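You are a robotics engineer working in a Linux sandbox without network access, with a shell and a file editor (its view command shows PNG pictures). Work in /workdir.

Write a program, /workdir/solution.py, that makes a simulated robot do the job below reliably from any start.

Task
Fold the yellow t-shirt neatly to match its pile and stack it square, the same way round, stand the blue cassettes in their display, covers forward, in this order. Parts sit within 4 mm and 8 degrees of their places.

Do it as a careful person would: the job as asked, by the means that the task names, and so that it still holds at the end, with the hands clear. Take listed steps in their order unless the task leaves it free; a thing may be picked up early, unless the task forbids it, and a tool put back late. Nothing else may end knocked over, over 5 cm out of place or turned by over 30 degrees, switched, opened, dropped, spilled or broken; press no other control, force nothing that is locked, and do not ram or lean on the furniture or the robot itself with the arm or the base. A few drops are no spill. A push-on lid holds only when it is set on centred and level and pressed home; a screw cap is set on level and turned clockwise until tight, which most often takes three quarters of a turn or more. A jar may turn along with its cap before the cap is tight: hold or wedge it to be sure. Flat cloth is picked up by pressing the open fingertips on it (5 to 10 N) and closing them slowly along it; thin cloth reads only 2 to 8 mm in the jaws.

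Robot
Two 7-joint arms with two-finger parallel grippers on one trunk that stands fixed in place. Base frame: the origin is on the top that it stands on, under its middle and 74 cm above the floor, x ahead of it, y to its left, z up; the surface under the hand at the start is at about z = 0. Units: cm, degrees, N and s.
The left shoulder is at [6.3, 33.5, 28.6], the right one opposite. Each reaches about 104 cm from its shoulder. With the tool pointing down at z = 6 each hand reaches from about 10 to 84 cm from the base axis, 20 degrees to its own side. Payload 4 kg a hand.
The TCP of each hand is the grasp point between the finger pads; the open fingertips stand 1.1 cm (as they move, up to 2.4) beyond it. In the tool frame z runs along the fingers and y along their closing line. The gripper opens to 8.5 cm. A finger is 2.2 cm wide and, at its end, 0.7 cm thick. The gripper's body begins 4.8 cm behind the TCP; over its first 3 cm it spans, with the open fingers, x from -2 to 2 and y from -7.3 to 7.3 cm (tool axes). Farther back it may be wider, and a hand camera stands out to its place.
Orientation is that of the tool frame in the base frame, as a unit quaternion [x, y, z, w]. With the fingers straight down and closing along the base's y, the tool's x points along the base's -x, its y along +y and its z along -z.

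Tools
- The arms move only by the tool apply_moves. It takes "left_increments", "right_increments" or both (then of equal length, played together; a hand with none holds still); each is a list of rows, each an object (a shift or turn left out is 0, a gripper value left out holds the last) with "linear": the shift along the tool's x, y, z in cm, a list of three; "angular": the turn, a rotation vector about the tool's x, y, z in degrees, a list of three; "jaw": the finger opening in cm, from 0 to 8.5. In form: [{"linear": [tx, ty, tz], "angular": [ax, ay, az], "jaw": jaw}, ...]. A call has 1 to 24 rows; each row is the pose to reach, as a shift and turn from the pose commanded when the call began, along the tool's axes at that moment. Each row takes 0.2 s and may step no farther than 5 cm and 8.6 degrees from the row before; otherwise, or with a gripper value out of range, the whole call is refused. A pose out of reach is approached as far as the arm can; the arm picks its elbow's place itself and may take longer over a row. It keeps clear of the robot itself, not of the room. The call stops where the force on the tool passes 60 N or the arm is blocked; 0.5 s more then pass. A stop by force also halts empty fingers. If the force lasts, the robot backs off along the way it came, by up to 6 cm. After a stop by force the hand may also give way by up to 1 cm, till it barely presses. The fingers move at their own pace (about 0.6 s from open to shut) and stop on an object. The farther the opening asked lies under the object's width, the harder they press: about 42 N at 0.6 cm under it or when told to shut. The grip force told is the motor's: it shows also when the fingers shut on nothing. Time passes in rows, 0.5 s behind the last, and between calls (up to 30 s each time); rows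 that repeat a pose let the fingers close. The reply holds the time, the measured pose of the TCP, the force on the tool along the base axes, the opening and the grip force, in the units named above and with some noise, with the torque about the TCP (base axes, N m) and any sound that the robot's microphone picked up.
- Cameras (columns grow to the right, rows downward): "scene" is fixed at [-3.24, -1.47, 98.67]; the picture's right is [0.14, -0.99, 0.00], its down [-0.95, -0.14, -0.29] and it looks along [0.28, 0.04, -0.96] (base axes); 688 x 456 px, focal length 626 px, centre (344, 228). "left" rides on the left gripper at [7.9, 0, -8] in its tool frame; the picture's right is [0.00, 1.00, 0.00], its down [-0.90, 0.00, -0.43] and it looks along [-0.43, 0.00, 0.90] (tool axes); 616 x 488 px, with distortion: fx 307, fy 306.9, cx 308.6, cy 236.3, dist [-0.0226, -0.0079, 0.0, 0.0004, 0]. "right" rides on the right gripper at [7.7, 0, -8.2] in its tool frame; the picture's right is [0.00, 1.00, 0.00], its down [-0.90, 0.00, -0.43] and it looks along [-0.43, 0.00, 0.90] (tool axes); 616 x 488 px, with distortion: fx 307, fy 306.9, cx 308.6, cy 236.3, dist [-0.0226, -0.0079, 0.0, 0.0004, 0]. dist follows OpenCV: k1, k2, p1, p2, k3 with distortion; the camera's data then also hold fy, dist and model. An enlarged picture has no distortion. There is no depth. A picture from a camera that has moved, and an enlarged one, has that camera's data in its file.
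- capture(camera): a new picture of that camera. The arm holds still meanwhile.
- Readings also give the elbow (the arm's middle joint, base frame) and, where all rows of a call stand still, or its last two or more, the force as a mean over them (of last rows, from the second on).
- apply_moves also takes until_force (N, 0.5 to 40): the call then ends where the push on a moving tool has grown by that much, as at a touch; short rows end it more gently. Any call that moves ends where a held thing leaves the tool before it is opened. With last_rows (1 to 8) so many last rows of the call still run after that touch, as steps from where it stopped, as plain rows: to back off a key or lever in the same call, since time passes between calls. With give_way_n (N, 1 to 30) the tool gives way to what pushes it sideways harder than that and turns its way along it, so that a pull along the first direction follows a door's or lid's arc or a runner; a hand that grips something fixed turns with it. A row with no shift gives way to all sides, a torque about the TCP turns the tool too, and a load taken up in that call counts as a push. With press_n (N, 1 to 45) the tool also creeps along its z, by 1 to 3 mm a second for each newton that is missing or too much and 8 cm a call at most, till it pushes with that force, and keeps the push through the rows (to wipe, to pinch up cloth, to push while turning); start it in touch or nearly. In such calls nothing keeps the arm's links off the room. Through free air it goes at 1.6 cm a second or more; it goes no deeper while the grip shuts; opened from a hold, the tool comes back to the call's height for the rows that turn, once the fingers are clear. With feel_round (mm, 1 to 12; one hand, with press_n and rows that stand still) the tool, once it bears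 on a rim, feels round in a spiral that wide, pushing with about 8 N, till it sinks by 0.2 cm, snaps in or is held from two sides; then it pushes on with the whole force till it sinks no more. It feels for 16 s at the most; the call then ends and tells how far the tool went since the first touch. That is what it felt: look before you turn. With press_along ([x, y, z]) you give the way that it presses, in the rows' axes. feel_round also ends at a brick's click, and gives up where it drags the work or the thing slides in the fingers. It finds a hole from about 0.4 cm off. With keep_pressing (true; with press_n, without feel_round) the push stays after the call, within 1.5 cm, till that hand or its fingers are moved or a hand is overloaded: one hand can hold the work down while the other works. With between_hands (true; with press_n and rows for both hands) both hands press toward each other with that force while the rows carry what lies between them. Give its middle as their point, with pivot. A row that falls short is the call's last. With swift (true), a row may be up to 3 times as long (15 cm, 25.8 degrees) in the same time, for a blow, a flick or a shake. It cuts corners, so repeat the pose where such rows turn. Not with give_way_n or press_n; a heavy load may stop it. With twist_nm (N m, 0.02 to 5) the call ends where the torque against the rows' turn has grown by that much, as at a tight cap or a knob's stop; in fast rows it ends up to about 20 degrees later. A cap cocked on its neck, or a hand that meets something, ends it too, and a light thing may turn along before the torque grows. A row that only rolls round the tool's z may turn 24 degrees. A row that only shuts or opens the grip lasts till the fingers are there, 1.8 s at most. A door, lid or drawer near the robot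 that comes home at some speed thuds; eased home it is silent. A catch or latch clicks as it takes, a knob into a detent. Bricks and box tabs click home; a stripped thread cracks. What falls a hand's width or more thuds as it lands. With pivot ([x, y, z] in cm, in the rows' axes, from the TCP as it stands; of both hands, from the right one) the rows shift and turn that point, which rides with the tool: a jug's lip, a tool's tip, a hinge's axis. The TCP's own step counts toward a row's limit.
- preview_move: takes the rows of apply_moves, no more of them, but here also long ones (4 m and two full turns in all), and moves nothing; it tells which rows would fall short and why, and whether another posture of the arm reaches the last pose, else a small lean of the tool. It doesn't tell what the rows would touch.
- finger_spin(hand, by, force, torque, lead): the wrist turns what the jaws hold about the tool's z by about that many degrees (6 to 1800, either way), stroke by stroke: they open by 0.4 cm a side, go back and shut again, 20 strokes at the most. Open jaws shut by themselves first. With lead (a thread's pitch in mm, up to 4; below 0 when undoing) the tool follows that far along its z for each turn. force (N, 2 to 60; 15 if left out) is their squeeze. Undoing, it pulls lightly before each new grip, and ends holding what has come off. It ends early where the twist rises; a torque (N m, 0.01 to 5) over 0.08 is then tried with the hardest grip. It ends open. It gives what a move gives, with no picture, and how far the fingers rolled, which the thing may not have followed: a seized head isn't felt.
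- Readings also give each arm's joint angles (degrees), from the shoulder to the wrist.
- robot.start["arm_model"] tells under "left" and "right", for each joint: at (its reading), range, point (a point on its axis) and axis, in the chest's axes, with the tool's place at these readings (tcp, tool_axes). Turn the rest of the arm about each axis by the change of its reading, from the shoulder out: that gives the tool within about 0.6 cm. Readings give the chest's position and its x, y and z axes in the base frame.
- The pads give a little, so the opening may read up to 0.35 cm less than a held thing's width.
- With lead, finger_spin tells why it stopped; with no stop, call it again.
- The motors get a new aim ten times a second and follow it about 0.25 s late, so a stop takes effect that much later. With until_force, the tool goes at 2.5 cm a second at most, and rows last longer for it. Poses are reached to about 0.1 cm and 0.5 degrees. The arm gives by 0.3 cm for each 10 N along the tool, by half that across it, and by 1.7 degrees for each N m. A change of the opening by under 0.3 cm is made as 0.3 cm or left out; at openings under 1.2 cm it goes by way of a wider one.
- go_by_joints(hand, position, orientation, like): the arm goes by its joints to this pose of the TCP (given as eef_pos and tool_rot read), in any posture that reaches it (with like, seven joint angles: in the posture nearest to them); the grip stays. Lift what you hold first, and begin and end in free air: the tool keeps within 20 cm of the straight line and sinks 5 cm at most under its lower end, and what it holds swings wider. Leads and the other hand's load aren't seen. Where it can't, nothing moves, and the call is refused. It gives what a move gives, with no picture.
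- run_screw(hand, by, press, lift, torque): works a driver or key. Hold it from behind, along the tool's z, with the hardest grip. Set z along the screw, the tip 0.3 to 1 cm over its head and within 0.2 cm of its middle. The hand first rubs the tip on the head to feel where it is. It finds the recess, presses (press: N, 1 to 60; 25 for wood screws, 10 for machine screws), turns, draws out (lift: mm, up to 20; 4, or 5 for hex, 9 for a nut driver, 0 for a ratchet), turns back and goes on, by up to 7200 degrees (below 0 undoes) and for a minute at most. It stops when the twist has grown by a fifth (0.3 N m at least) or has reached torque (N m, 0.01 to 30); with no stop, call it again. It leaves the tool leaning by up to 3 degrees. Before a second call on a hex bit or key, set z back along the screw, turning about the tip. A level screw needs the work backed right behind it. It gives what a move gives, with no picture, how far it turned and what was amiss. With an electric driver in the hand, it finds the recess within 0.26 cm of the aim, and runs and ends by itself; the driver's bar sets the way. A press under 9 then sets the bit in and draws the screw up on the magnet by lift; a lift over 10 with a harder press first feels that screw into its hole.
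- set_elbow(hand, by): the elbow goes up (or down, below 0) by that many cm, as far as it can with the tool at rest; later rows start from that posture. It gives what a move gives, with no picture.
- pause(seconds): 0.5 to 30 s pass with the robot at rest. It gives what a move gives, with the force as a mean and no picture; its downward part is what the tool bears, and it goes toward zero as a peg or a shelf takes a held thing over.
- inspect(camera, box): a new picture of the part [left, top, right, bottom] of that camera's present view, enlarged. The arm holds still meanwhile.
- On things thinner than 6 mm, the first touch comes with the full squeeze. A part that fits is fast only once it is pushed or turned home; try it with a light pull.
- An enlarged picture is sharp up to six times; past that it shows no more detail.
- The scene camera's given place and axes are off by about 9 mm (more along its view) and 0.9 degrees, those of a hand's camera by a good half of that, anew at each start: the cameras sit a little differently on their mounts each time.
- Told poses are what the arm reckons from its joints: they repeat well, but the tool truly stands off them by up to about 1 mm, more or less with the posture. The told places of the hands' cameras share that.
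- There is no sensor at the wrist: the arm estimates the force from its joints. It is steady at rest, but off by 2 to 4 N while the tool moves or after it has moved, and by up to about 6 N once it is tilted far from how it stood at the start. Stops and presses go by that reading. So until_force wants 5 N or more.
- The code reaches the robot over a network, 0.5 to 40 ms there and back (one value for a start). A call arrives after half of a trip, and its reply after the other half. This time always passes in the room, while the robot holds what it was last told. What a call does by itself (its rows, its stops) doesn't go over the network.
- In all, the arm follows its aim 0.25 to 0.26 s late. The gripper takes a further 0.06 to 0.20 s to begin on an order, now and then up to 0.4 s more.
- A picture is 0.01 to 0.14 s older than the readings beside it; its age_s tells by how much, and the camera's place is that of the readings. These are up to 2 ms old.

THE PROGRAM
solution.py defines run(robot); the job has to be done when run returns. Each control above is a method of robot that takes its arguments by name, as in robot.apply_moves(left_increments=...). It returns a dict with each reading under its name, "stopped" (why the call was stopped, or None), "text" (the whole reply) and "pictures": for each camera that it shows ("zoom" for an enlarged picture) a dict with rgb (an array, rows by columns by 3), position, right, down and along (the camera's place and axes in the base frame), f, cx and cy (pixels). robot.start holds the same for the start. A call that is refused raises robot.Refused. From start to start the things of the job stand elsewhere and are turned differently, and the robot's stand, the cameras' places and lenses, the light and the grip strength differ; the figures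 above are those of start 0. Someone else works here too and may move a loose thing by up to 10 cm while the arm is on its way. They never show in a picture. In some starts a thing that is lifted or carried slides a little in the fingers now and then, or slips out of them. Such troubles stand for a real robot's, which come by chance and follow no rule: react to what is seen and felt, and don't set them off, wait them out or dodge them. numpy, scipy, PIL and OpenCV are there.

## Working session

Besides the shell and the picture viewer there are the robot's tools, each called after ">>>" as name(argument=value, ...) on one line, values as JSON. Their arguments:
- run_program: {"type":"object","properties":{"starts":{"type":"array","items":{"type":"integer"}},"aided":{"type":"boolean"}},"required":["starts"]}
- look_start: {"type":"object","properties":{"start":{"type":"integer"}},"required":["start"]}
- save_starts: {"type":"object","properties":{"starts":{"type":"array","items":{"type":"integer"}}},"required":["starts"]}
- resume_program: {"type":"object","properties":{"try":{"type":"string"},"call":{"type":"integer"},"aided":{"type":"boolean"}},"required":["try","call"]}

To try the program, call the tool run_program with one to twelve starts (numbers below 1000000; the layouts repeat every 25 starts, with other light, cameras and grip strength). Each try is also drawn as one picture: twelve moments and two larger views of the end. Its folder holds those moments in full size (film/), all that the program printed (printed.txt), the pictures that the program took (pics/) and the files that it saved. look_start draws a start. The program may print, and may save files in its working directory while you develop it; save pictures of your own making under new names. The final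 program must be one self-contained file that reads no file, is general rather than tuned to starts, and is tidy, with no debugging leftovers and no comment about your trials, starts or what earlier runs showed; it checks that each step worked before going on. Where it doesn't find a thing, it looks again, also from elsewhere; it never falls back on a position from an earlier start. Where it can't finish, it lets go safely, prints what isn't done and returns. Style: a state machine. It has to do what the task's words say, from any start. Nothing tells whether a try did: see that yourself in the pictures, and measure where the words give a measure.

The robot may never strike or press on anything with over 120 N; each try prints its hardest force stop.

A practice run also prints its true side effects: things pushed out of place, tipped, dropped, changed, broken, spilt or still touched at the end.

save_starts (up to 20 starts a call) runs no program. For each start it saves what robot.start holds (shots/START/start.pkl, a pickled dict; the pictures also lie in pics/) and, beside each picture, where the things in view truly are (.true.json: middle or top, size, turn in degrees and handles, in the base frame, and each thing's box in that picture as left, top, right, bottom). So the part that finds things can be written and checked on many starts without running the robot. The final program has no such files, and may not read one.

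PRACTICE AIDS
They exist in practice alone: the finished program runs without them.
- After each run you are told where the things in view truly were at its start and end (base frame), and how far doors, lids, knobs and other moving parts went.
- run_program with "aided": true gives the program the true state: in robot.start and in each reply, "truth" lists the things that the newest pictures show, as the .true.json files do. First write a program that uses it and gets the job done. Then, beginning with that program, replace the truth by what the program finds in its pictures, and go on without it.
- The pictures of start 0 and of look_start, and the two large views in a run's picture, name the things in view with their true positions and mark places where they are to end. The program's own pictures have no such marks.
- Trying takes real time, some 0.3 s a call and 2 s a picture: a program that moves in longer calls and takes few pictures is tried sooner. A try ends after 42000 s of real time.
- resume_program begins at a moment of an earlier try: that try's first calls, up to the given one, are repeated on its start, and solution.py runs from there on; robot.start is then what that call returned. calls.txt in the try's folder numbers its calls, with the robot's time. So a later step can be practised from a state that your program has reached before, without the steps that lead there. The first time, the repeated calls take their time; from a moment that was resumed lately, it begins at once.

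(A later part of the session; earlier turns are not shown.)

>>> run_program(starts=[0,1,2,3,4,5], aided=true)

```text
start 0: the program crashed; ended at 129 s after 37 calls; force stops 0; side effects: kids tee is still touched; picture: runs/009_start0/film.png
truly, at the start (base frame, cm): yellow kids t-shirt middle [29.3, 20.9, 3.2], its own corners (two of the hem, then the upper outer ends) [[21.4, 20.5, 0.1], [28.6, 21.4, 0.1], [34.2, 11.1, 0.1], [23.8, 28.6, 0.1]], the middle of its top edge [37.7, 18.7, 0.5], 20% lying open; stepped cassette stand middle [24.7, -18.5, 4.4], turned 90.0 degrees; blue album cassette middle [41.7, -25.3, 4.4], turned 179.0 degrees; blue album cassette middle [41.7, -20.9, 4.4], turned -179.0 degrees; blue album cassette middle [41.8, -16.5, 4.4], turned 180.0 degrees; blue album cassette middle [41.8, -12.1, 4.4], turned 179.0 degrees; white tape board middle [31.9, -18.6, 0.5], turned 90.0 degrees
truly, at the end (base frame, cm): yellow kids t-shirt middle [30.9, 14.7, 1.1], its own corners (two of the hem, then the upper outer ends) [[11.2, 6.9, 2.2], [9.0, 15.2, 2.2], [43.7, 15.1, 1.8], [41.4, 22.2, 3.3]], the middle of its top edge [50.0, 16.6, 0.2], 36% lying open; stepped cassette stand middle [24.7, -18.5, 4.4], turned 90.0 degrees; blue album cassette middle [41.7, -25.3, 4.4], turned 179.0 degrees; blue album cassette middle [41.7, -20.9, 4.4], turned -179.0 degrees; blue album cassette middle [41.8, -16.5, 4.4], turned 180.0 degrees; blue album cassette middle [41.8, -12.1, 4.4], turned 179.0 degrees; white tape board middle [31.9, -18.6, 0.5], turned 90.0 degrees; folded yellow t-shirt middle [28.6, 55.1, 1.9], turned 81.0 degrees; black shirt board middle [29.0, 54.4, 0.5], turned 83.0 degrees; folded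 yellow t-shirt middle [29.6, 54.8, 4.0], turned 84.0 degrees
l 1274 | l [40.4, 37.2, 0.5, -81.2, 0.1, 0.2] w3.97 | r [8.0, 25.3, 0.5, -76.6, -3.0, 19.8] w4.03 | 
pinched | t | 84.7 | real 1427 | l [40.3, 37.2, 0.2, -81.6, 0.2, 0.0] w0.24 | r [8.3, 25.7, 0.5, -76.3, -2.9, 20.0] w0.32 | 
laid | t | 88.8 | real 1512 | l [44.6, 10.0, 6.7, -81.3, -4.6, 29.9] w2.53 | r [10.1, 12.3, 7.1, -76.2, -3.7, 21.2] w2.53 | 
look | t | 91.9 | real 1523 | l [32.0, 16.1, 36.0, -40.7, 0.1, -0.1] w4.03 | r [16.9, -8.0, 20.0, -0.5, 0.0, 0.2] w4.0 | 
   TRUE g_fold1 [[13.0, -1.9, 0.4], [9.6, 14.4, 2.2], [44.6, 13.2, 2.9], [44.7, -6.1, 0.7]] [51.4, 17.8, 0.2] 0.65 3.1 [[45.2, -6.7, 0.7], [52.0, 22.0, 1.3], [8.6, 17.3, 0.4], [13.0, -3.4, 0.9]]
low | t | 97.1 | real 1539 | l [45.3, -5.9, 0.4, 98.5, -0.2, -0.1] w4.03 | r [13.8, -2.2, 0.4, 98.4, 0.1, 0.2] w4.0 | 
pinched | t | 100.4 | real 1601 | l [45.2, -6.1, 0.2, 98.6, 0.0, -0.3] w0.29 | r [13.9, -2.1, 0.3, 98.2, 0.1, 0.3] w0.32 | 
laid | t | 104.8 | real 1688 | l [40.5, 24.4, 6.9, 98.6, 4.5, -29.2] w2.48 | r [13.1, 10.4, 7.2, 98.2, -6.6, -23.5] w2.53 | 
look | t | 108.1 | real 1704 | l [32.0, 16.0, 35.7, 49.3, 0.3, 0.2] w4.0 | r [16.9, -8.0, 19.8, 0.3, 0.2, 0.0] w4.03 | 
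   TRUE g_fold-1 [[11.2, 7.0, 2.2], [9.0, 15.2, 2.2], [43.8, 15.1, 1.6], [41.4, 22.2, 3.3]] [50.4, 17.2, 0.2] 0.37 3.9 [[52.1, 11.9, 0.3], [51.0, 21.6, 1.4], [7.9, 18.0, 0.6], [12.2, 5.8, 1.5]]
low | t | 111.7 | real 1727 | l [45.3, 24.3, 0.2, 98.4, 1.7, -11.6] w4.0 | r [47.5, 9.8, 0.2, -81.3, -1.8, 11.8] w4.03 | 
pinched | t | 128.7 | real 1972 | l [45.4, 24.3, 0.2, 98.9, 2.0, -11.4] w0.0 | r [47.3, 10.0, 0.2, -81.2, -1.8, 12.0] w0.0 | 
Traceback (most recent call last):
  File "solution.py", line 332, in run
    pinch(arms, {'left': pose(top + 7.3 * sd, 0, th + 90, -sd * 12), 'right': pose(top - 7.3 * sd, 0, th - 90, sd * 12)}, via={'right': [pose((38, -2), 20, -40)], 'left': [pose((40, 30), 24, 40)]})
    ~~~~~^^^^^^^^^^^^^^^^^^^^^^^^^^^^^^^^^^^^^^^^^^^^^^^^^^^^^^^^^^^^^^^^^^^^^^^^^^^^^^^^^^^^^^^^^^^^^^^^^^^^^^^^^^^^^^^^^^^^^^^^^^^^^^^^^^^^^^^^^^^^^^^^^^^^^^^^^^^^^^^^^^^^^^^^^^^^^^^^^^^^^^^^^^^^
  File "solution.py", line 253, in pinch
    if min(arms.width(h) for h in goals) < 0.05: raise RuntimeError('empty')
                                                 ^^^^^^^^^^^^^^^^^^^^^^^^^^^
RuntimeError: empty

start 1: the program crashed; ended at 112 s after 35 calls; force stops 0; side effects: none; picture: runs/009_start1/film.png
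truly, at the start (base frame, cm): yellow kids t-shirt middle [28.7, 19.1, 3.2], its own corners (two of the hem, then the upper outer ends) [[36.6, 19.5, 0.1], [29.4, 18.6, 0.1], [23.8, 28.9, 0.1], [34.2, 11.4, 0.1]], the middle of its top edge [20.3, 21.3, 0.5], 20% lying open; stepped cassette stand middle [23.4, -19.7, 4.4], turned 87.0 degrees; blue album cassette middle [40.1, -27.1, 4.4], turned 176.0 degrees; blue album cassette middle [40.3, -22.7, 4.4], turned 178.0 degrees; blue album cassette middle [40.5, -18.3, 4.4], turned 177.0 degrees; blue album cassette middle [40.7, -13.9, 4.4], turned 176.0 degrees; white tape board middle [30.6, -20.1, 0.5], turned 87.0 degrees; pink polishing cloth middle [13.8, -53.6, 1.8], its own corners [[14.8, -64.8, 0.1], [13.1, -55.4, 0.1], [4.8, -47.8, 0.1], [23.6, -52.1, 0.1]], 32% lying open
truly, at the end (base frame, cm): yellow kids t-shirt middle [32.4, 14.0, 1.1], its own corners (two of the hem, then the upper outer ends) [[11.8, 7.9, 3.3], [11.5, 15.2, 2.0], [45.5, 15.2, 1.2], [43.7, 21.4, 2.4]], the middle of its top edge [51.3, 17.2, 0.2], 35% lying open; stepped cassette stand middle [23.4, -19.7, 4.4], turned 87.0 degrees; blue album cassette middle [40.1, -27.1, 4.4], turned 176.0 degrees; blue album cassette middle [40.3, -22.7, 4.4], turned 178.0 degrees; blue album cassette middle [40.5, -18.3, 4.4], turned 177.0 degrees; blue album cassette middle [40.7, -13.9, 4.4], turned 176.0 degrees; white tape board middle [30.6, -20.1, 0.5], turned 87.0 degrees; folded yellow t-shirt middle [30.9, 56.0, 1.9], turned 74.0 degrees; black shirt board middle [31.3, 55.6, 0.5], turned 75.0 degrees; folded yellow t-shirt middle [31.9, 55.9, 4.0], turned 77.0 degrees
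 l [42.5, 37.4, 0.2, -81.1, -0.1, 0.1] w4.03 | r [9.1, 26.1, 0.7, -76.1, -3.3, 19.7] w4.03 | 
pinched | t | 80.6 | real 1435 | l [42.6, 37.3, 0.3, -81.2, -0.3, -0.0] w0.43 | r [9.2, 26.5, 0.5, -76.4, -2.7, 20.0] w0.33 | 
laid | t | 84.7 | real 1520 | l [46.9, 9.6, 6.9, -81.3, -4.4, 29.7] w2.51 | r [11.7, 10.5, 7.1, -76.1, -3.8, 21.3] w2.51 | 
look | t | 87.8 | real 1530 | l [31.9, 16.1, 35.7, -40.3, 0.5, -0.2] w3.99 | r [16.9, -7.9, 20.0, -0.2, 0.0, 0.3] w4.03 | 
   TRUE g_fold1 [[13.5, -5.1, 0.2], [11.3, 13.6, 1.6], [47.1, 13.1, 2.5], [46.4, -4.6, 0.7]] [51.5, 18.1, 0.2] 0.65 2.8 [[47.8, -5.4, 0.8], [52.4, 23.5, 0.1], [9.1, 15.0, 0.7], [13.5, -5.1, 0.2]]
low | t | 93.8 | real 1556 | l [46.8, -4.6, 0.4, 99.1, 0.5, -0.1] w4.03 | r [13.7, -4.0, 0.5, 99.0, -0.1, 0.1] w4.03 | 
pinched | t | 96.7 | real 1620 | l [46.7, -4.7, 0.2, 98.8, 0.0, -0.2] w0.33 | r [13.8, -4.0, 0.2, 98.8, 0.4, 0.4] w0.33 | 
laid | t | 101.6 | real 1720 | l [42.5, 22.5, 6.7, 98.7, 4.9, -29.6] w2.51 | r [12.7, 10.8, 7.1, 98.9, -6.7, -23.6] w2.51 | 
look | t | 105.1 | real 1728 | l [32.0, 15.9, 36.0, 49.5, 0.0, 0.0] w4.03 | r [17.1, -8.0, 19.8, 0.0, -0.6, -0.3] w4.03 | 
   TRUE g_fold-1 [[11.7, 7.7, 3.0], [11.5, 15.1, 2.0], [45.3, 15.5, 1.1], [42.9, 21.3, 2.8]] [50.9, 17.7, 0.2] 0.34 3.9 [[53.3, 13.1, 0.9], [51.3, 23.2, 0.2], [9.7, 16.1, 0.6], [11.4, 5.6, 0.4]]
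low | t | 108.7 | real 1744 | l [45.4, 23.7, 0.5, 99.1, 1.9, -11.9] w4.03 | r [47.6, 9.2, 0.1, -81.0, -2.2, 11.6] w4.03 | 
pinched | t | 111.6 | real 1796 | l [45.5, 23.6, 0.2, 99.2, 1.9, -11.6] w0.0 | r [47.8, 9.2, 0.2, -81.1, -2.0, 11.5] w0.0 | 
Traceback (most recent call last):
  File "solution.py", line 332, in run
    pinch(arms, {'left': pose(top + 7.3 * sd, 0, th + 90, -sd * 12), 'right': pose(top - 7.3 * sd, 0, th - 90, sd * 12)}, via={'right': [pose((38, -2), 20, -40)], 'left': [pose((40, 30), 24, 40)]})
    ~~~~~^^^^^^^^^^^^^^^^^^^^^^^^^^^^^^^^^^^^^^^^^^^^^^^^^^^^^^^^^^^^^^^^^^^^^^^^^^^^^^^^^^^^^^^^^^^^^^^^^^^^^^^^^^^^^^^^^^^^^^^^^^^^^^^^^^^^^^^^^^^^^^^^^^^^^^^^^^^^^^^^^^^^^^^^^^^^^^^^^^^^^^^^^^^^
  File "solution.py", line 253, in pinch
    if min(arms.width(h) for h in goals) < 0.05: raise RuntimeError('empty')
                                                 ^^^^^^^^^^^^^^^^^^^^^^^^^^^
RuntimeError: empty

start 2: the program crashed; ended at 65 s after 24 calls; force stops 0; side effects: none; picture: runs/009_start2/film.png
truly, at the start (base frame, cm): yellow kids t-shirt middle [28.7, 19.1, 3.2], its own corners (two of the hem, then the upper outer ends) [[36.6, 19.5, 0.1], [29.4, 18.6, 0.1], [23.8, 28.9, 0.1], [34.2, 11.4, 0.1]], the middle of its top edge [20.3, 21.3, 0.5], 20% lying open; stepped cassette stand middle [22.1, -19.0, 4.4], turned 88.0 degrees; blue album cassette middle [38.9, -26.1, 4.4], turned 177.0 degrees; blue album cassette middle [39.0, -21.7, 4.4], turned 179.0 degrees; blue album cassette middle [39.1, -17.3, 4.4], turned 178.0 degrees; blue album cassette middle [39.3, -12.9, 4.4], turned 177.0 degrees; white tape board middle [29.3, -19.2, 0.5], turned 88.0 degrees; pink polishing cloth middle [13.8, -53.6,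 1.8], its own corners [[14.8, -64.8, 0.1], [13.1, -55.4, 0.1], [4.8, -47.8, 0.1], [23.6, -52.1, 0.1]], 32% lying open
truly, at the end (base frame, cm): yellow kids t-shirt middle [32.4, 15.8, 0.4], its own corners (two of the hem, then the upper outer ends) [[13.2, -3.0, 0.7], [7.8, 26.9, 0.5], [40.2, 38.0, 1.1], [45.8, -5.0, 1.8]], the middle of its top edge [51.6, 19.6, 0.2], 96% lying open; stepped cassette stand middle [22.1, -19.0, 4.4], turned 88.0 degrees; blue album cassette middle [38.9, -26.1, 4.4], turned 177.0 degrees; blue album cassette middle [39.0, -21.7, 4.4], turned 179.0 degrees; blue album cassette middle [39.1, -17.3, 4.4], turned 178.0 degrees; blue album cassette middle [39.3, -12.9, 4.4], turned 177.0 degrees; folded yellow t-shirt middle [28.2, 56.2, 4.0], turned 88.0 degrees; folded yellow t-shirt middle [27.2, 56.1, 1.9], turned 85.0 degrees; black shirt board middle [27.7, 55.7, 0.5], turned 87.0 degrees; box leaflet middle [-19.5, 48.0, 23.5], turned 90.0 degrees
29.0, 20.0, 38.0, -10.0, 0.0, -0.0] w4.09 | r [51.8, -0.1, 22.0, 59.9, 0.2, -0.0] w3.99 | 
   TRUE d_first [[45.3, 6.2, 0.2], [16.7, 16.1, 0.2], [24.1, 38.3, 0.6], [53.2, 30.2, 1.3]] [36.3, 27.0, 0.6] 0.51 5.9 [[54.9, 30.8, 0.1], [23.9, 40.0, 0.9], [16.1, 15.6, 0.9], [45.3, 6.2, 0.2]]
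   TRUE d_first_scene [[45.3, 6.2, 0.2], [16.7, 16.1, 0.2], [24.1, 38.3, 0.6], [53.2, 30.2, 1.3]] [36.3, 27.0, 0.6] 0.51 5.9 [[54.9, 30.8, 0.1], [23.9, 40.0, 0.9], [16.1, 15.6, 0.9], [45.3, 6.2, 0.2]]
swap False [16.7 16.1] [45.3  6.2]
low | t | 41.7 | real 711 | l [16.7, 16.1, 0.4, -19.2, -12.4, 4.3] w4.03 | r [45.2, 6.2, 0.4, 160.9, -0.1, 0.2] w3.99 | 
pinched | t | 49.0 | real 939 | l [16.7, 16.2, 0.5, -19.0, -12.0, 4.6] w0.33 | r [45.3, 6.4, 0.2, 161.0, 0.6, 0.6] w0.33 | 
hung | t | 54.0 | real 1086 | l [53.4, 33.9, 21.6, -79.9, -0.1, -0.2] w0.33 | r [58.7, 4.0, 21.5, 99.8, -0.4, -0.6] w0.2 | 
   TRUE e_hung [[58.6, 4.3, 21.5], [53.3, 34.3, 21.5], [50.4, 37.0, -11.6], [60.1, -0.5, -8.8]] [56.3, 19.5, -19.3] 0.14 23.0 [[63.4, 1.1, -7.2], [56.5, 36.4, -13.5], [49.0, 37.2, -11.3], [58.5, -0.9, -10.0]]
laid | t | 59.1 | real 1209 | l [13.2, 24.3, 6.4, -80.1, -33.3, 15.2] w2.48 | r [14.5, -2.8, 7.8, 99.7, -0.2, 0.1] w2.51 | 
look | t | 62.3 | real 1219 | l [29.9, 14.2, 40.1, 0.0, 0.2, -0.2] w3.99 | r [21.9, -20.0, 21.9, -0.3, -0.1, 0.3] w3.99 | 
   TRUE f_flat [[13.2, -3.0, 0.7], [7.8, 26.9, 0.5], [40.2, 38.0, 1.1], [45.8, -5.0, 1.8]] [51.6, 19.6, 0.2] 0.96 3.6 [[46.6, -5.2, 1.4], [40.2, 39.3, 0.2], [7.8, 26.9, 0.5], [13.2, -3.0, 0.7]]
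low | t | 65.2 | real 1236 | l [40.3, 37.8, 10.7, 10.3, -0.2, -0.1] w3.99 | r [9.7, 23.0, 12.9, 10.5, -19.9, -3.7] w3.99 |  | right hand out of reach, approached as far as the arm can: row 11 (row 11: the arm would meet the robot's body; short by 4.3 cm and 0.0 degrees)
Traceback (most recent call last):
  File "solution.py", line 320, in run
    pinch(arms, goals, via={'right': [pose(H + [4, -8], 16, cr, l0['right'])], 'left': [pose(S + [0, 3], 18, cl)]}, over=10)
    ~~~~~^^^^^^^^^^^^^^^^^^^^^^^^^^^^^^^^^^^^^^^^^^^^^^^^^^^^^^^^^^^^^^^^^^^^^^^^^^^^^^^^^^^^^^^^^^^^^^^^^^^^^^^^^^^^^^^^^^^
  File "solution.py", line 251, in pinch
    if not ok: raise RuntimeError('short')
               ^^^^^^^^^^^^^^^^^^^^^^^^^^^
RuntimeError: short

start 3: the program crashed; ended at 72 s after 24 calls; force stops 0; side effects: none; picture: runs/009_start3/film.png
truly, at the start (base frame, cm): yellow kids t-shirt middle [28.7, 19.1, 3.2], its own corners (two of the hem, then the upper outer ends) [[36.6, 19.5, 0.1], [29.4, 18.6, 0.1], [23.8, 28.9, 0.1], [34.2, 11.4, 0.1]], the middle of its top edge [20.3, 21.3, 0.5], 20% lying open; stepped cassette stand middle [22.2, -21.4, 4.4], turned 95.0 degrees; blue album cassette middle [39.6, -26.6, 4.4], turned -176.0 degrees; blue album cassette middle [39.3, -22.2, 4.4], turned -174.0 degrees; blue album cassette middle [38.9, -17.9, 4.4], turned -175.0 degrees; blue album cassette middle [38.5, -13.5, 4.4], turned -176.0 degrees; white tape board middle [29.3, -20.9, 0.5], turned 95.0 degrees; pink polishing cloth middle [13.8, -53.6, 1.8], its own corners [[14.8, -64.8, 0.1], [13.1, -55.4, 0.1], [4.8, -47.8, 0.1], [23.6, -52.1, 0.1]], 32% lying open
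truly, at the end (base frame, cm): yellow kids t-shirt middle [32.6, 14.2, 0.3], its own corners (two of the hem, then the upper outer ends) [[13.4, -3.2, 1.5], [7.8, 25.8, 0.6], [43.1, 33.9, 0.1], [47.7, -6.7, 0.9]], the middle of its top edge [51.4, 18.3, 0.2], 96% lying open; stepped cassette stand middle [22.2, -21.4, 4.4], turned 95.0 degrees; blue album cassette middle [39.6, -26.6, 4.4], turned -176.0 degrees; blue album cassette middle [39.3, -22.2, 4.4], turned -174.0 degrees; blue album cassette middle [38.9, -17.9, 4.4], turned -175.0 degrees; blue album cassette middle [38.5, -13.5, 4.4], turned -176.0 degrees; folded yellow t-shirt middle [31.1, 52.8, 4.0], turned 97.0 degrees; folded yellow t-shirt middle [30.0, 51.9, 1.9], turned 94.0 degrees; black shirt board middle [30.7, 52.3, 0.5], turned 96.0 degrees; box leaflet middle [-19.5, 48.0, 23.5], turned 90.0 degrees
8.9, 20.0, 38.0, -10.0, 0.0, -0.0] w3.97 | r [51.9, 0.0, 22.1, 59.9, 0.1, 0.1] w4.0 | 
   TRUE d_first [[49.7, 6.4, 0.8], [21.9, 13.8, 0.2], [19.3, 35.8, 0.1], [54.1, 28.6, -6.7]] [37.6, 24.1, 0.6] 0.54 4.6 [[54.9, 30.7, -3.6], [18.0, 35.1, 0.8], [21.7, 13.3, 1.2], [50.8, 6.1, 0.7]]
   TRUE d_first_scene [[49.7, 6.4, 0.8], [21.9, 13.8, 0.2], [19.3, 35.8, 0.1], [54.1, 28.6, -6.7]] [37.6, 24.1, 0.6] 0.54 4.6 [[54.9, 30.7, -3.6], [18.0, 35.1, 0.8], [21.7, 13.3, 1.2], [50.8, 6.1, 0.7]]
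swap False [21.9 13.8] [49.7  6.4]
low | t | 47.7 | real 866 | l [21.7, 13.9, 0.5, -14.9, -2.1, 0.7] w3.97 | r [49.7, 6.4, 0.5, 165.1, -0.0, -0.2] w4.0 | 
pinched | t | 54.8 | real 1096 | l [21.8, 13.8, 0.2, -14.9, -2.1, 0.7] w0.38 | r [49.9, 6.7, 0.3, 165.2, 0.4, 0.3] w0.29 | 
hung | t | 59.8 | real 1225 | l [53.4, 33.3, 21.8, -80.2, -0.1, -0.1] w0.26 | r [58.4, 4.6, 21.4, 99.9, -0.3, -0.0] w0.26 | 
   TRUE e_hung [[58.3, 4.9, 22.0], [53.3, 33.3, 21.8], [52.7, 34.6, -13.5], [56.9, -0.3, -12.3]] [55.7, 19.4, -18.9] 0.12 23.0 [[60.5, 1.7, -8.9], [57.8, 36.9, -12.9], [51.4, 34.4, -4.5], [55.1, -0.2, -10.1]]
laid | t | 65.0 | real 1338 | l [13.2, 23.7, 6.3, -80.2, -32.7, 14.5] w2.43 | r [14.5, -2.5, 7.9, 100.0, 0.0, -0.3] w2.43 | 
look | t | 68.2 | real 1346 | l [29.9, 14.2, 39.9, 0.0, -0.1, -0.0] w4.03 | r [22.0, -20.1, 22.1, -0.2, 0.1, -0.3] w4.03 | 
   TRUE f_flat [[13.4, -3.2, 1.5], [7.8, 25.8, 0.6], [43.1, 33.9, 0.1], [47.7, -6.7, 0.9]] [51.4, 18.3, 0.2] 0.96 2.2 [[47.3, -7.6, 0.6], [41.8, 36.5, 1.4], [7.8, 25.8, 0.6], [13.3, -3.9, 2.2]]
low | t | 71.8 | real 1358 | l [43.1, 33.7, 10.3, 9.8, -0.1, -0.4] w4.03 | r [9.4, 22.7, 12.0, 9.4, -19.8, -3.7] w4.03 |  | right hand out of reach, approached as far as the arm can: row 11 (row 11: the arm would meet the robot's body; short by 3.2 cm and 0.0 degrees)
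Traceback (most recent call last):
  File "solution.py", line 320, in run
    pinch(arms, goals, via={'right': [pose(H + [4, -8], 16, cr, l0['right'])], 'left': [pose(S + [0, 3], 18, cl)]}, over=10)
    ~~~~~^^^^^^^^^^^^^^^^^^^^^^^^^^^^^^^^^^^^^^^^^^^^^^^^^^^^^^^^^^^^^^^^^^^^^^^^^^^^^^^^^^^^^^^^^^^^^^^^^^^^^^^^^^^^^^^^^^^
  File "solution.py", line 251, in pinch
    if not ok: raise RuntimeError('short')
               ^^^^^^^^^^^^^^^^^^^^^^^^^^^
RuntimeError: short

start 4: the program crashed; ended at 83 s after 26 calls; force stops 0; side effects: none; picture: runs/009_start4/film.png
truly, at the start (base frame, cm): yellow kids t-shirt middle [29.3, 20.9, 3.2], its own corners (two of the hem, then the upper outer ends) [[21.4, 20.5, 0.1], [28.6, 21.4, 0.1], [34.2, 11.1, 0.1], [23.8, 28.6, 0.1]], the middle of its top edge [37.7, 18.7, 0.5], 20% lying open; stepped cassette stand middle [24.0, -21.0, 4.4], turned 94.0 degrees; blue album cassette middle [41.4, -26.5, 4.4], turned -177.0 degrees; blue album cassette middle [41.1, -22.2, 4.4], turned -175.0 degrees; blue album cassette middle [40.8, -17.8, 4.4], turned -176.0 degrees; blue album cassette middle [40.6, -13.4, 4.4], turned -177.0 degrees; white tape board middle [31.2, -20.6, 0.5], turned 94.0 degrees
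truly, at the end (base frame, cm): yellow kids t-shirt middle [31.5, 16.6, 0.4], its own corners (two of the hem, then the upper outer ends) [[14.0, -2.4, 0.9], [7.3, 25.4, 2.0], [39.6, 36.3, 0.6], [46.4, -2.6, 1.3]], the middle of its top edge [50.5, 22.0, 0.2], 96% lying open; stepped cassette stand middle [24.0, -21.0, 4.4], turned 94.0 degrees; blue album cassette middle [41.4, -26.5, 4.4], turned -177.0 degrees; blue album cassette middle [41.1, -22.2, 4.4], turned -175.0 degrees; blue album cassette middle [40.8, -17.8, 4.4], turned -176.0 degrees; blue album cassette middle [40.6, -13.4, 4.4], turned -177.0 degrees; folded yellow t-shirt middle [26.3, 56.2, 4.0], turned 95.0 degrees; folded yellow t-shirt middle [25.1, 55.5, 1.9], turned 92.0 degrees; black shirt board middle [25.8, 55.7, 0.5], turned 93.0 degrees; box leaflet middle [-19.5, 48.0, 23.5], turned 90.0 degrees
 | l [28.9, 20.0, 38.0, -10.1, 0.0, 0.2] w4.0 | r [52.0, 0.0, 22.0, 60.1, -0.1, 0.1] w4.0 | 
   TRUE d_first [[14.4, 14.2, 0.2], [43.2, 8.7, 0.2], [54.0, 30.3, -1.9], [22.6, 38.5, 3.0]] [35.1, 25.8, 0.2] 0.58 4.5 [[54.8, 30.8, -2.8], [21.1, 40.2, 2.2], [14.4, 14.2, 0.2], [43.2, 7.6, 0.5]]
   TRUE d_first_scene [[14.4, 14.2, 0.2], [43.2, 8.7, 0.2], [54.0, 30.3, -1.9], [22.6, 38.5, 3.0]] [35.1, 25.8, 0.2] 0.58 4.5 [[54.8, 30.8, -2.8], [21.1, 40.2, 2.2], [14.4, 14.2, 0.2], [43.2, 7.6, 0.5]]
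swap True [14.4 14.2] [43.2  8.7]
low | t | 56.7 | real 967 | l [43.1, 8.7, 0.4, -191.0, -0.2, 0.1] w4.0 | r [14.4, 14.1, 0.5, -10.4, 0.1, -0.4] w4.0 | 
pinched | t | 64.0 | real 1186 | l [43.2, 8.7, 0.2, -190.9, 0.1, 0.3] w0.48 | r [14.5, 14.4, 0.2, -10.8, 0.3, 0.3] w0.24 | 
hung | t | 71.3 | real 1338 | l [53.5, 33.4, 22.0, -80.2, 0.2, 0.0] w0.44 | r [58.6, 4.5, 22.0, 100.1, 0.1, -0.2] w0.24 | 
   TRUE e_hung [[58.5, 4.7, 21.9], [53.6, 33.7, 21.8], [49.5, 37.5, -10.1], [61.6, 3.9, -10.9]] [55.3, 21.8, -19.0] 0.15 23.6 [[62.7, 2.7, -11.1], [54.9, 38.6, -11.5], [48.2, 37.6, -10.1], [55.7, 4.0, -13.4]]
laid | t | 76.6 | real 1427 | l [13.3, 23.9, 6.4, -80.3, -32.5, 14.8] w2.44 | r [14.5, -2.7, 7.8, 100.1, 0.1, -0.2] w2.56 | 
look | t | 79.9 | real 1438 | l [29.9, 14.1, 39.9, -0.1, 0.1, -0.0] w4.04 | r [22.0, -20.2, 22.1, 0.0, 0.0, 0.0] w4.04 | 
   TRUE f_flat [[14.0, -2.4, 0.9], [7.3, 25.4, 2.0], [39.6, 36.3, 0.6], [46.4, -2.6, 1.3]] [50.5, 22.0, 0.2] 0.96 2.4 [[46.9, -4.2, 0.7], [38.5, 39.1, 1.3], [6.7, 25.6, 1.2], [13.3, -3.1, 0.7]]
low | t | 82.8 | real 1448 | l [39.8, 36.1, 10.5, 14.8, 0.1, 0.1] w4.04 | r [9.2, 21.3, 12.7, 14.8, -19.2, -5.4] w4.04 |  | right hand out of reach, approached as far as the arm can: row 11 (row 11: the arm would meet the robot's body; short by 4.5 cm and 0.0 degrees)
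Traceback (most recent call last):
  File "solution.py", line 320, in run
    pinch(arms, goals, via={'right': [pose(H + [4, -8], 16, cr, l0['right'])], 'left': [pose(S + [0, 3], 18, cl)]}, over=10)
    ~~~~~^^^^^^^^^^^^^^^^^^^^^^^^^^^^^^^^^^^^^^^^^^^^^^^^^^^^^^^^^^^^^^^^^^^^^^^^^^^^^^^^^^^^^^^^^^^^^^^^^^^^^^^^^^^^^^^^^^^
  File "solution.py", line 251, in pinch
    if not ok: raise RuntimeError('short')
               ^^^^^^^^^^^^^^^^^^^^^^^^^^^
RuntimeError: short

start 5: the program crashed; ended at 71 s after 26 calls; force stops 0; side effects: none; picture: runs/009_start5/film.png
truly, at the start (base frame, cm): yellow kids t-shirt middle [29.3, 20.9, 3.2], its own corners (two of the hem, then the upper outer ends) [[21.4, 20.5, 0.1], [28.6, 21.4, 0.1], [34.2, 11.1, 0.1], [23.8, 28.6, 0.1]], the middle of its top edge [37.7, 18.7, 0.5], 20% lying open; stepped cassette stand middle [22.4, -20.0, 4.4], turned 89.0 degrees; blue album cassette middle [39.3, -26.8, 4.4], turned 178.0 degrees; blue album cassette middle [39.4, -22.4, 4.4], turned -180.0 degrees; blue album cassette middle [39.5, -18.0, 4.4], turned 179.0 degrees; blue album cassette middle [39.5, -13.6, 4.4], turned 178.0 degrees; white tape board middle [29.6, -20.1, 0.5], turned 89.0 degrees
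truly, at the end (base frame, cm): yellow kids t-shirt middle [31.7, 16.4, 0.4], its own corners (two of the hem, then the upper outer ends) [[14.1, -2.4, 1.0], [6.3, 25.7, 1.1], [38.1, 33.9, 1.7], [46.7, -3.0, 1.9]], the middle of its top edge [51.1, 21.1, 0.2], 96% lying open; stepped cassette stand middle [22.4, -20.0, 4.4], turned 89.0 degrees; blue album cassette middle [39.3, -26.8, 4.4], turned 178.0 degrees; blue album cassette middle [39.4, -22.4, 4.4], turned -180.0 degrees; blue album cassette middle [39.5, -18.0, 4.4], turned 179.0 degrees; blue album cassette middle [39.5, -13.6, 4.4], turned 178.0 degrees; folded yellow t-shirt middle [31.6, 56.0, 4.0], turned 114.0 degrees; folded yellow t-shirt middle [30.9, 55.3, 1.9], turned 111.0 degrees; black shirt board middle [31.3, 55.4, 0.5], turned 112.0 degrees; box leaflet middle [-19.5, 48.0, 23.5], turned 90.0 degrees
al 860 | l [28.9, 20.1, 38.1, -9.9, 0.2, -0.0] w4.0 | r [52.1, -0.1, 22.0, 60.0, 0.5, 0.0] w4.04 | 
   TRUE d_first [[17.5, 10.2, 0.2], [46.9, 5.1, 0.2], [53.6, 30.1, -4.3], [19.3, 37.5, 1.2]] [37.1, 25.5, 0.2] 0.62 4.6 [[54.9, 30.4, -5.0], [17.2, 38.7, 0.2], [17.5, 10.2, 0.2], [47.2, 4.3, 0.9]]
   TRUE d_first_scene [[17.5, 10.2, 0.2], [46.9, 5.1, 0.2], [53.6, 30.1, -4.3], [19.3, 37.5, 1.2]] [37.1, 25.5, 0.2] 0.62 4.6 [[54.9, 30.4, -5.0], [17.2, 38.7, 0.2], [17.5, 10.2, 0.2], [47.2, 4.3, 0.9]]
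swap True [17.5 10.2] [46.9  5.1]
low | t | 47.4 | real 895 | l [46.9, 5.3, 0.5, -189.5, -0.1, 0.1] w4.0 | r [17.7, 10.2, 0.2, -9.8, 0.3, -0.3] w4.04 | 
pinched | t | 50.6 | real 979 | l [47.0, 5.3, 0.2, -189.4, 0.5, 0.2] w0.32 | r [17.8, 10.4, 0.2, -10.1, 0.8, 0.3] w0.2 | 
hung | t | 58.0 | real 1178 | l [53.4, 33.5, 22.0, -79.9, 0.1, -0.4] w0.28 | r [58.6, 4.5, 21.9, 100.3, 0.1, 0.2] w0.2 | 
   TRUE e_hung [[58.6, 4.8, 21.9], [53.5, 33.8, 22.2], [53.6, 38.0, -10.5], [64.0, 2.5, -10.3]] [56.7, 20.7, -19.5] 0.15 24.1 [[65.4, 1.9, -10.2], [54.4, 39.1, -10.6], [49.0, 37.9, -10.8], [61.2, 1.2, -11.0]]
laid | t | 64.0 | real 1302 | l [13.2, 23.8, 6.5, -80.1, -32.8, 14.5] w2.48 | r [14.5, -2.6, 7.8, 100.3, -0.3, 0.4] w2.52 | 
look | t | 67.2 | real 1317 | l [30.0, 14.1, 40.1, 0.0, -0.1, -0.3] w4.0 | r [22.1, -20.1, 21.9, 0.2, -0.1, 0.5] w4.0 | 
   TRUE f_flat [[14.1, -2.4, 1.0], [6.3, 25.7, 1.1], [38.1, 33.9, 1.7], [46.7, -3.0, 1.9]] [51.1, 21.1, 0.2] 0.96 2.9 [[47.3, -2.8, 1.0], [40.9, 38.1, 1.1], [5.9, 25.4, 0.2], [13.4, -3.0, 1.2]]
low | t | 70.5 | real 1330 | l [38.2, 34.8, 14.0, 13.1, -0.1, -0.5] w4.0 | r [8.6, 21.0, 13.7, 13.3, -19.6, -4.3] w4.0 |  | right hand out of reach, approached as far as the arm can: row 10 (row 10: the arm would meet the other arm; short by 1.0 cm and 0.0 degrees)
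Traceback (most recent call last):
  File "solution.py", line 320, in run
    pinch(arms, goals, via={'right': [pose(H + [4, -8], 16, cr, l0['right'])], 'left': [pose(S + [0, 3], 18, cl)]}, over=10)
    ~~~~~^^^^^^^^^^^^^^^^^^^^^^^^^^^^^^^^^^^^^^^^^^^^^^^^^^^^^^^^^^^^^^^^^^^^^^^^^^^^^^^^^^^^^^^^^^^^^^^^^^^^^^^^^^^^^^^^^^^
  File "solution.py", line 251, in pinch
    if not ok: raise RuntimeError('short')
               ^^^^^^^^^^^^^^^^^^^^^^^^^^^
RuntimeError: short
```

```bash
cd /workdir; ls runs runs/009_start0; python3 dev/vo.py 3 0,58,-14,50,0.4,0.125 runs/009_start{0,1,2,3,4,5}/d_first.pkl; cp dev/v.png dev/v0.png;  python3 dev/vo.py 3 0,58,-14,50,0.4,0.125 runs/009_start{0,1,2,3,4,5}/f_flat.pkl; cp dev/v.png dev/v1.png; python3 dev/vo.py 2 0,58,-14,50,0.4,0.125 runs/009_start{0,1}/g_fold1.pkl runs/009_start{0,1}/g_fold-1.pkl
```

```text
runs:
002_start1
004_start0
005_start0
006_start0
006_start1
007_start0
007_start1
008_start0
008_start1
009_start0
009_start1
009_start2
009_start3
009_start4
009_start5

runs/009_start0:
a_heap.pkl
b_pulled.pkl
c_taut.pkl
calls.txt
d_first.pkl
d_first_scene.pkl
e_hung.pkl
f_flat.pkl
film
film.png
g_fold-1.pkl
g_fold1.pkl
pics
printed.txt
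solution.py
```

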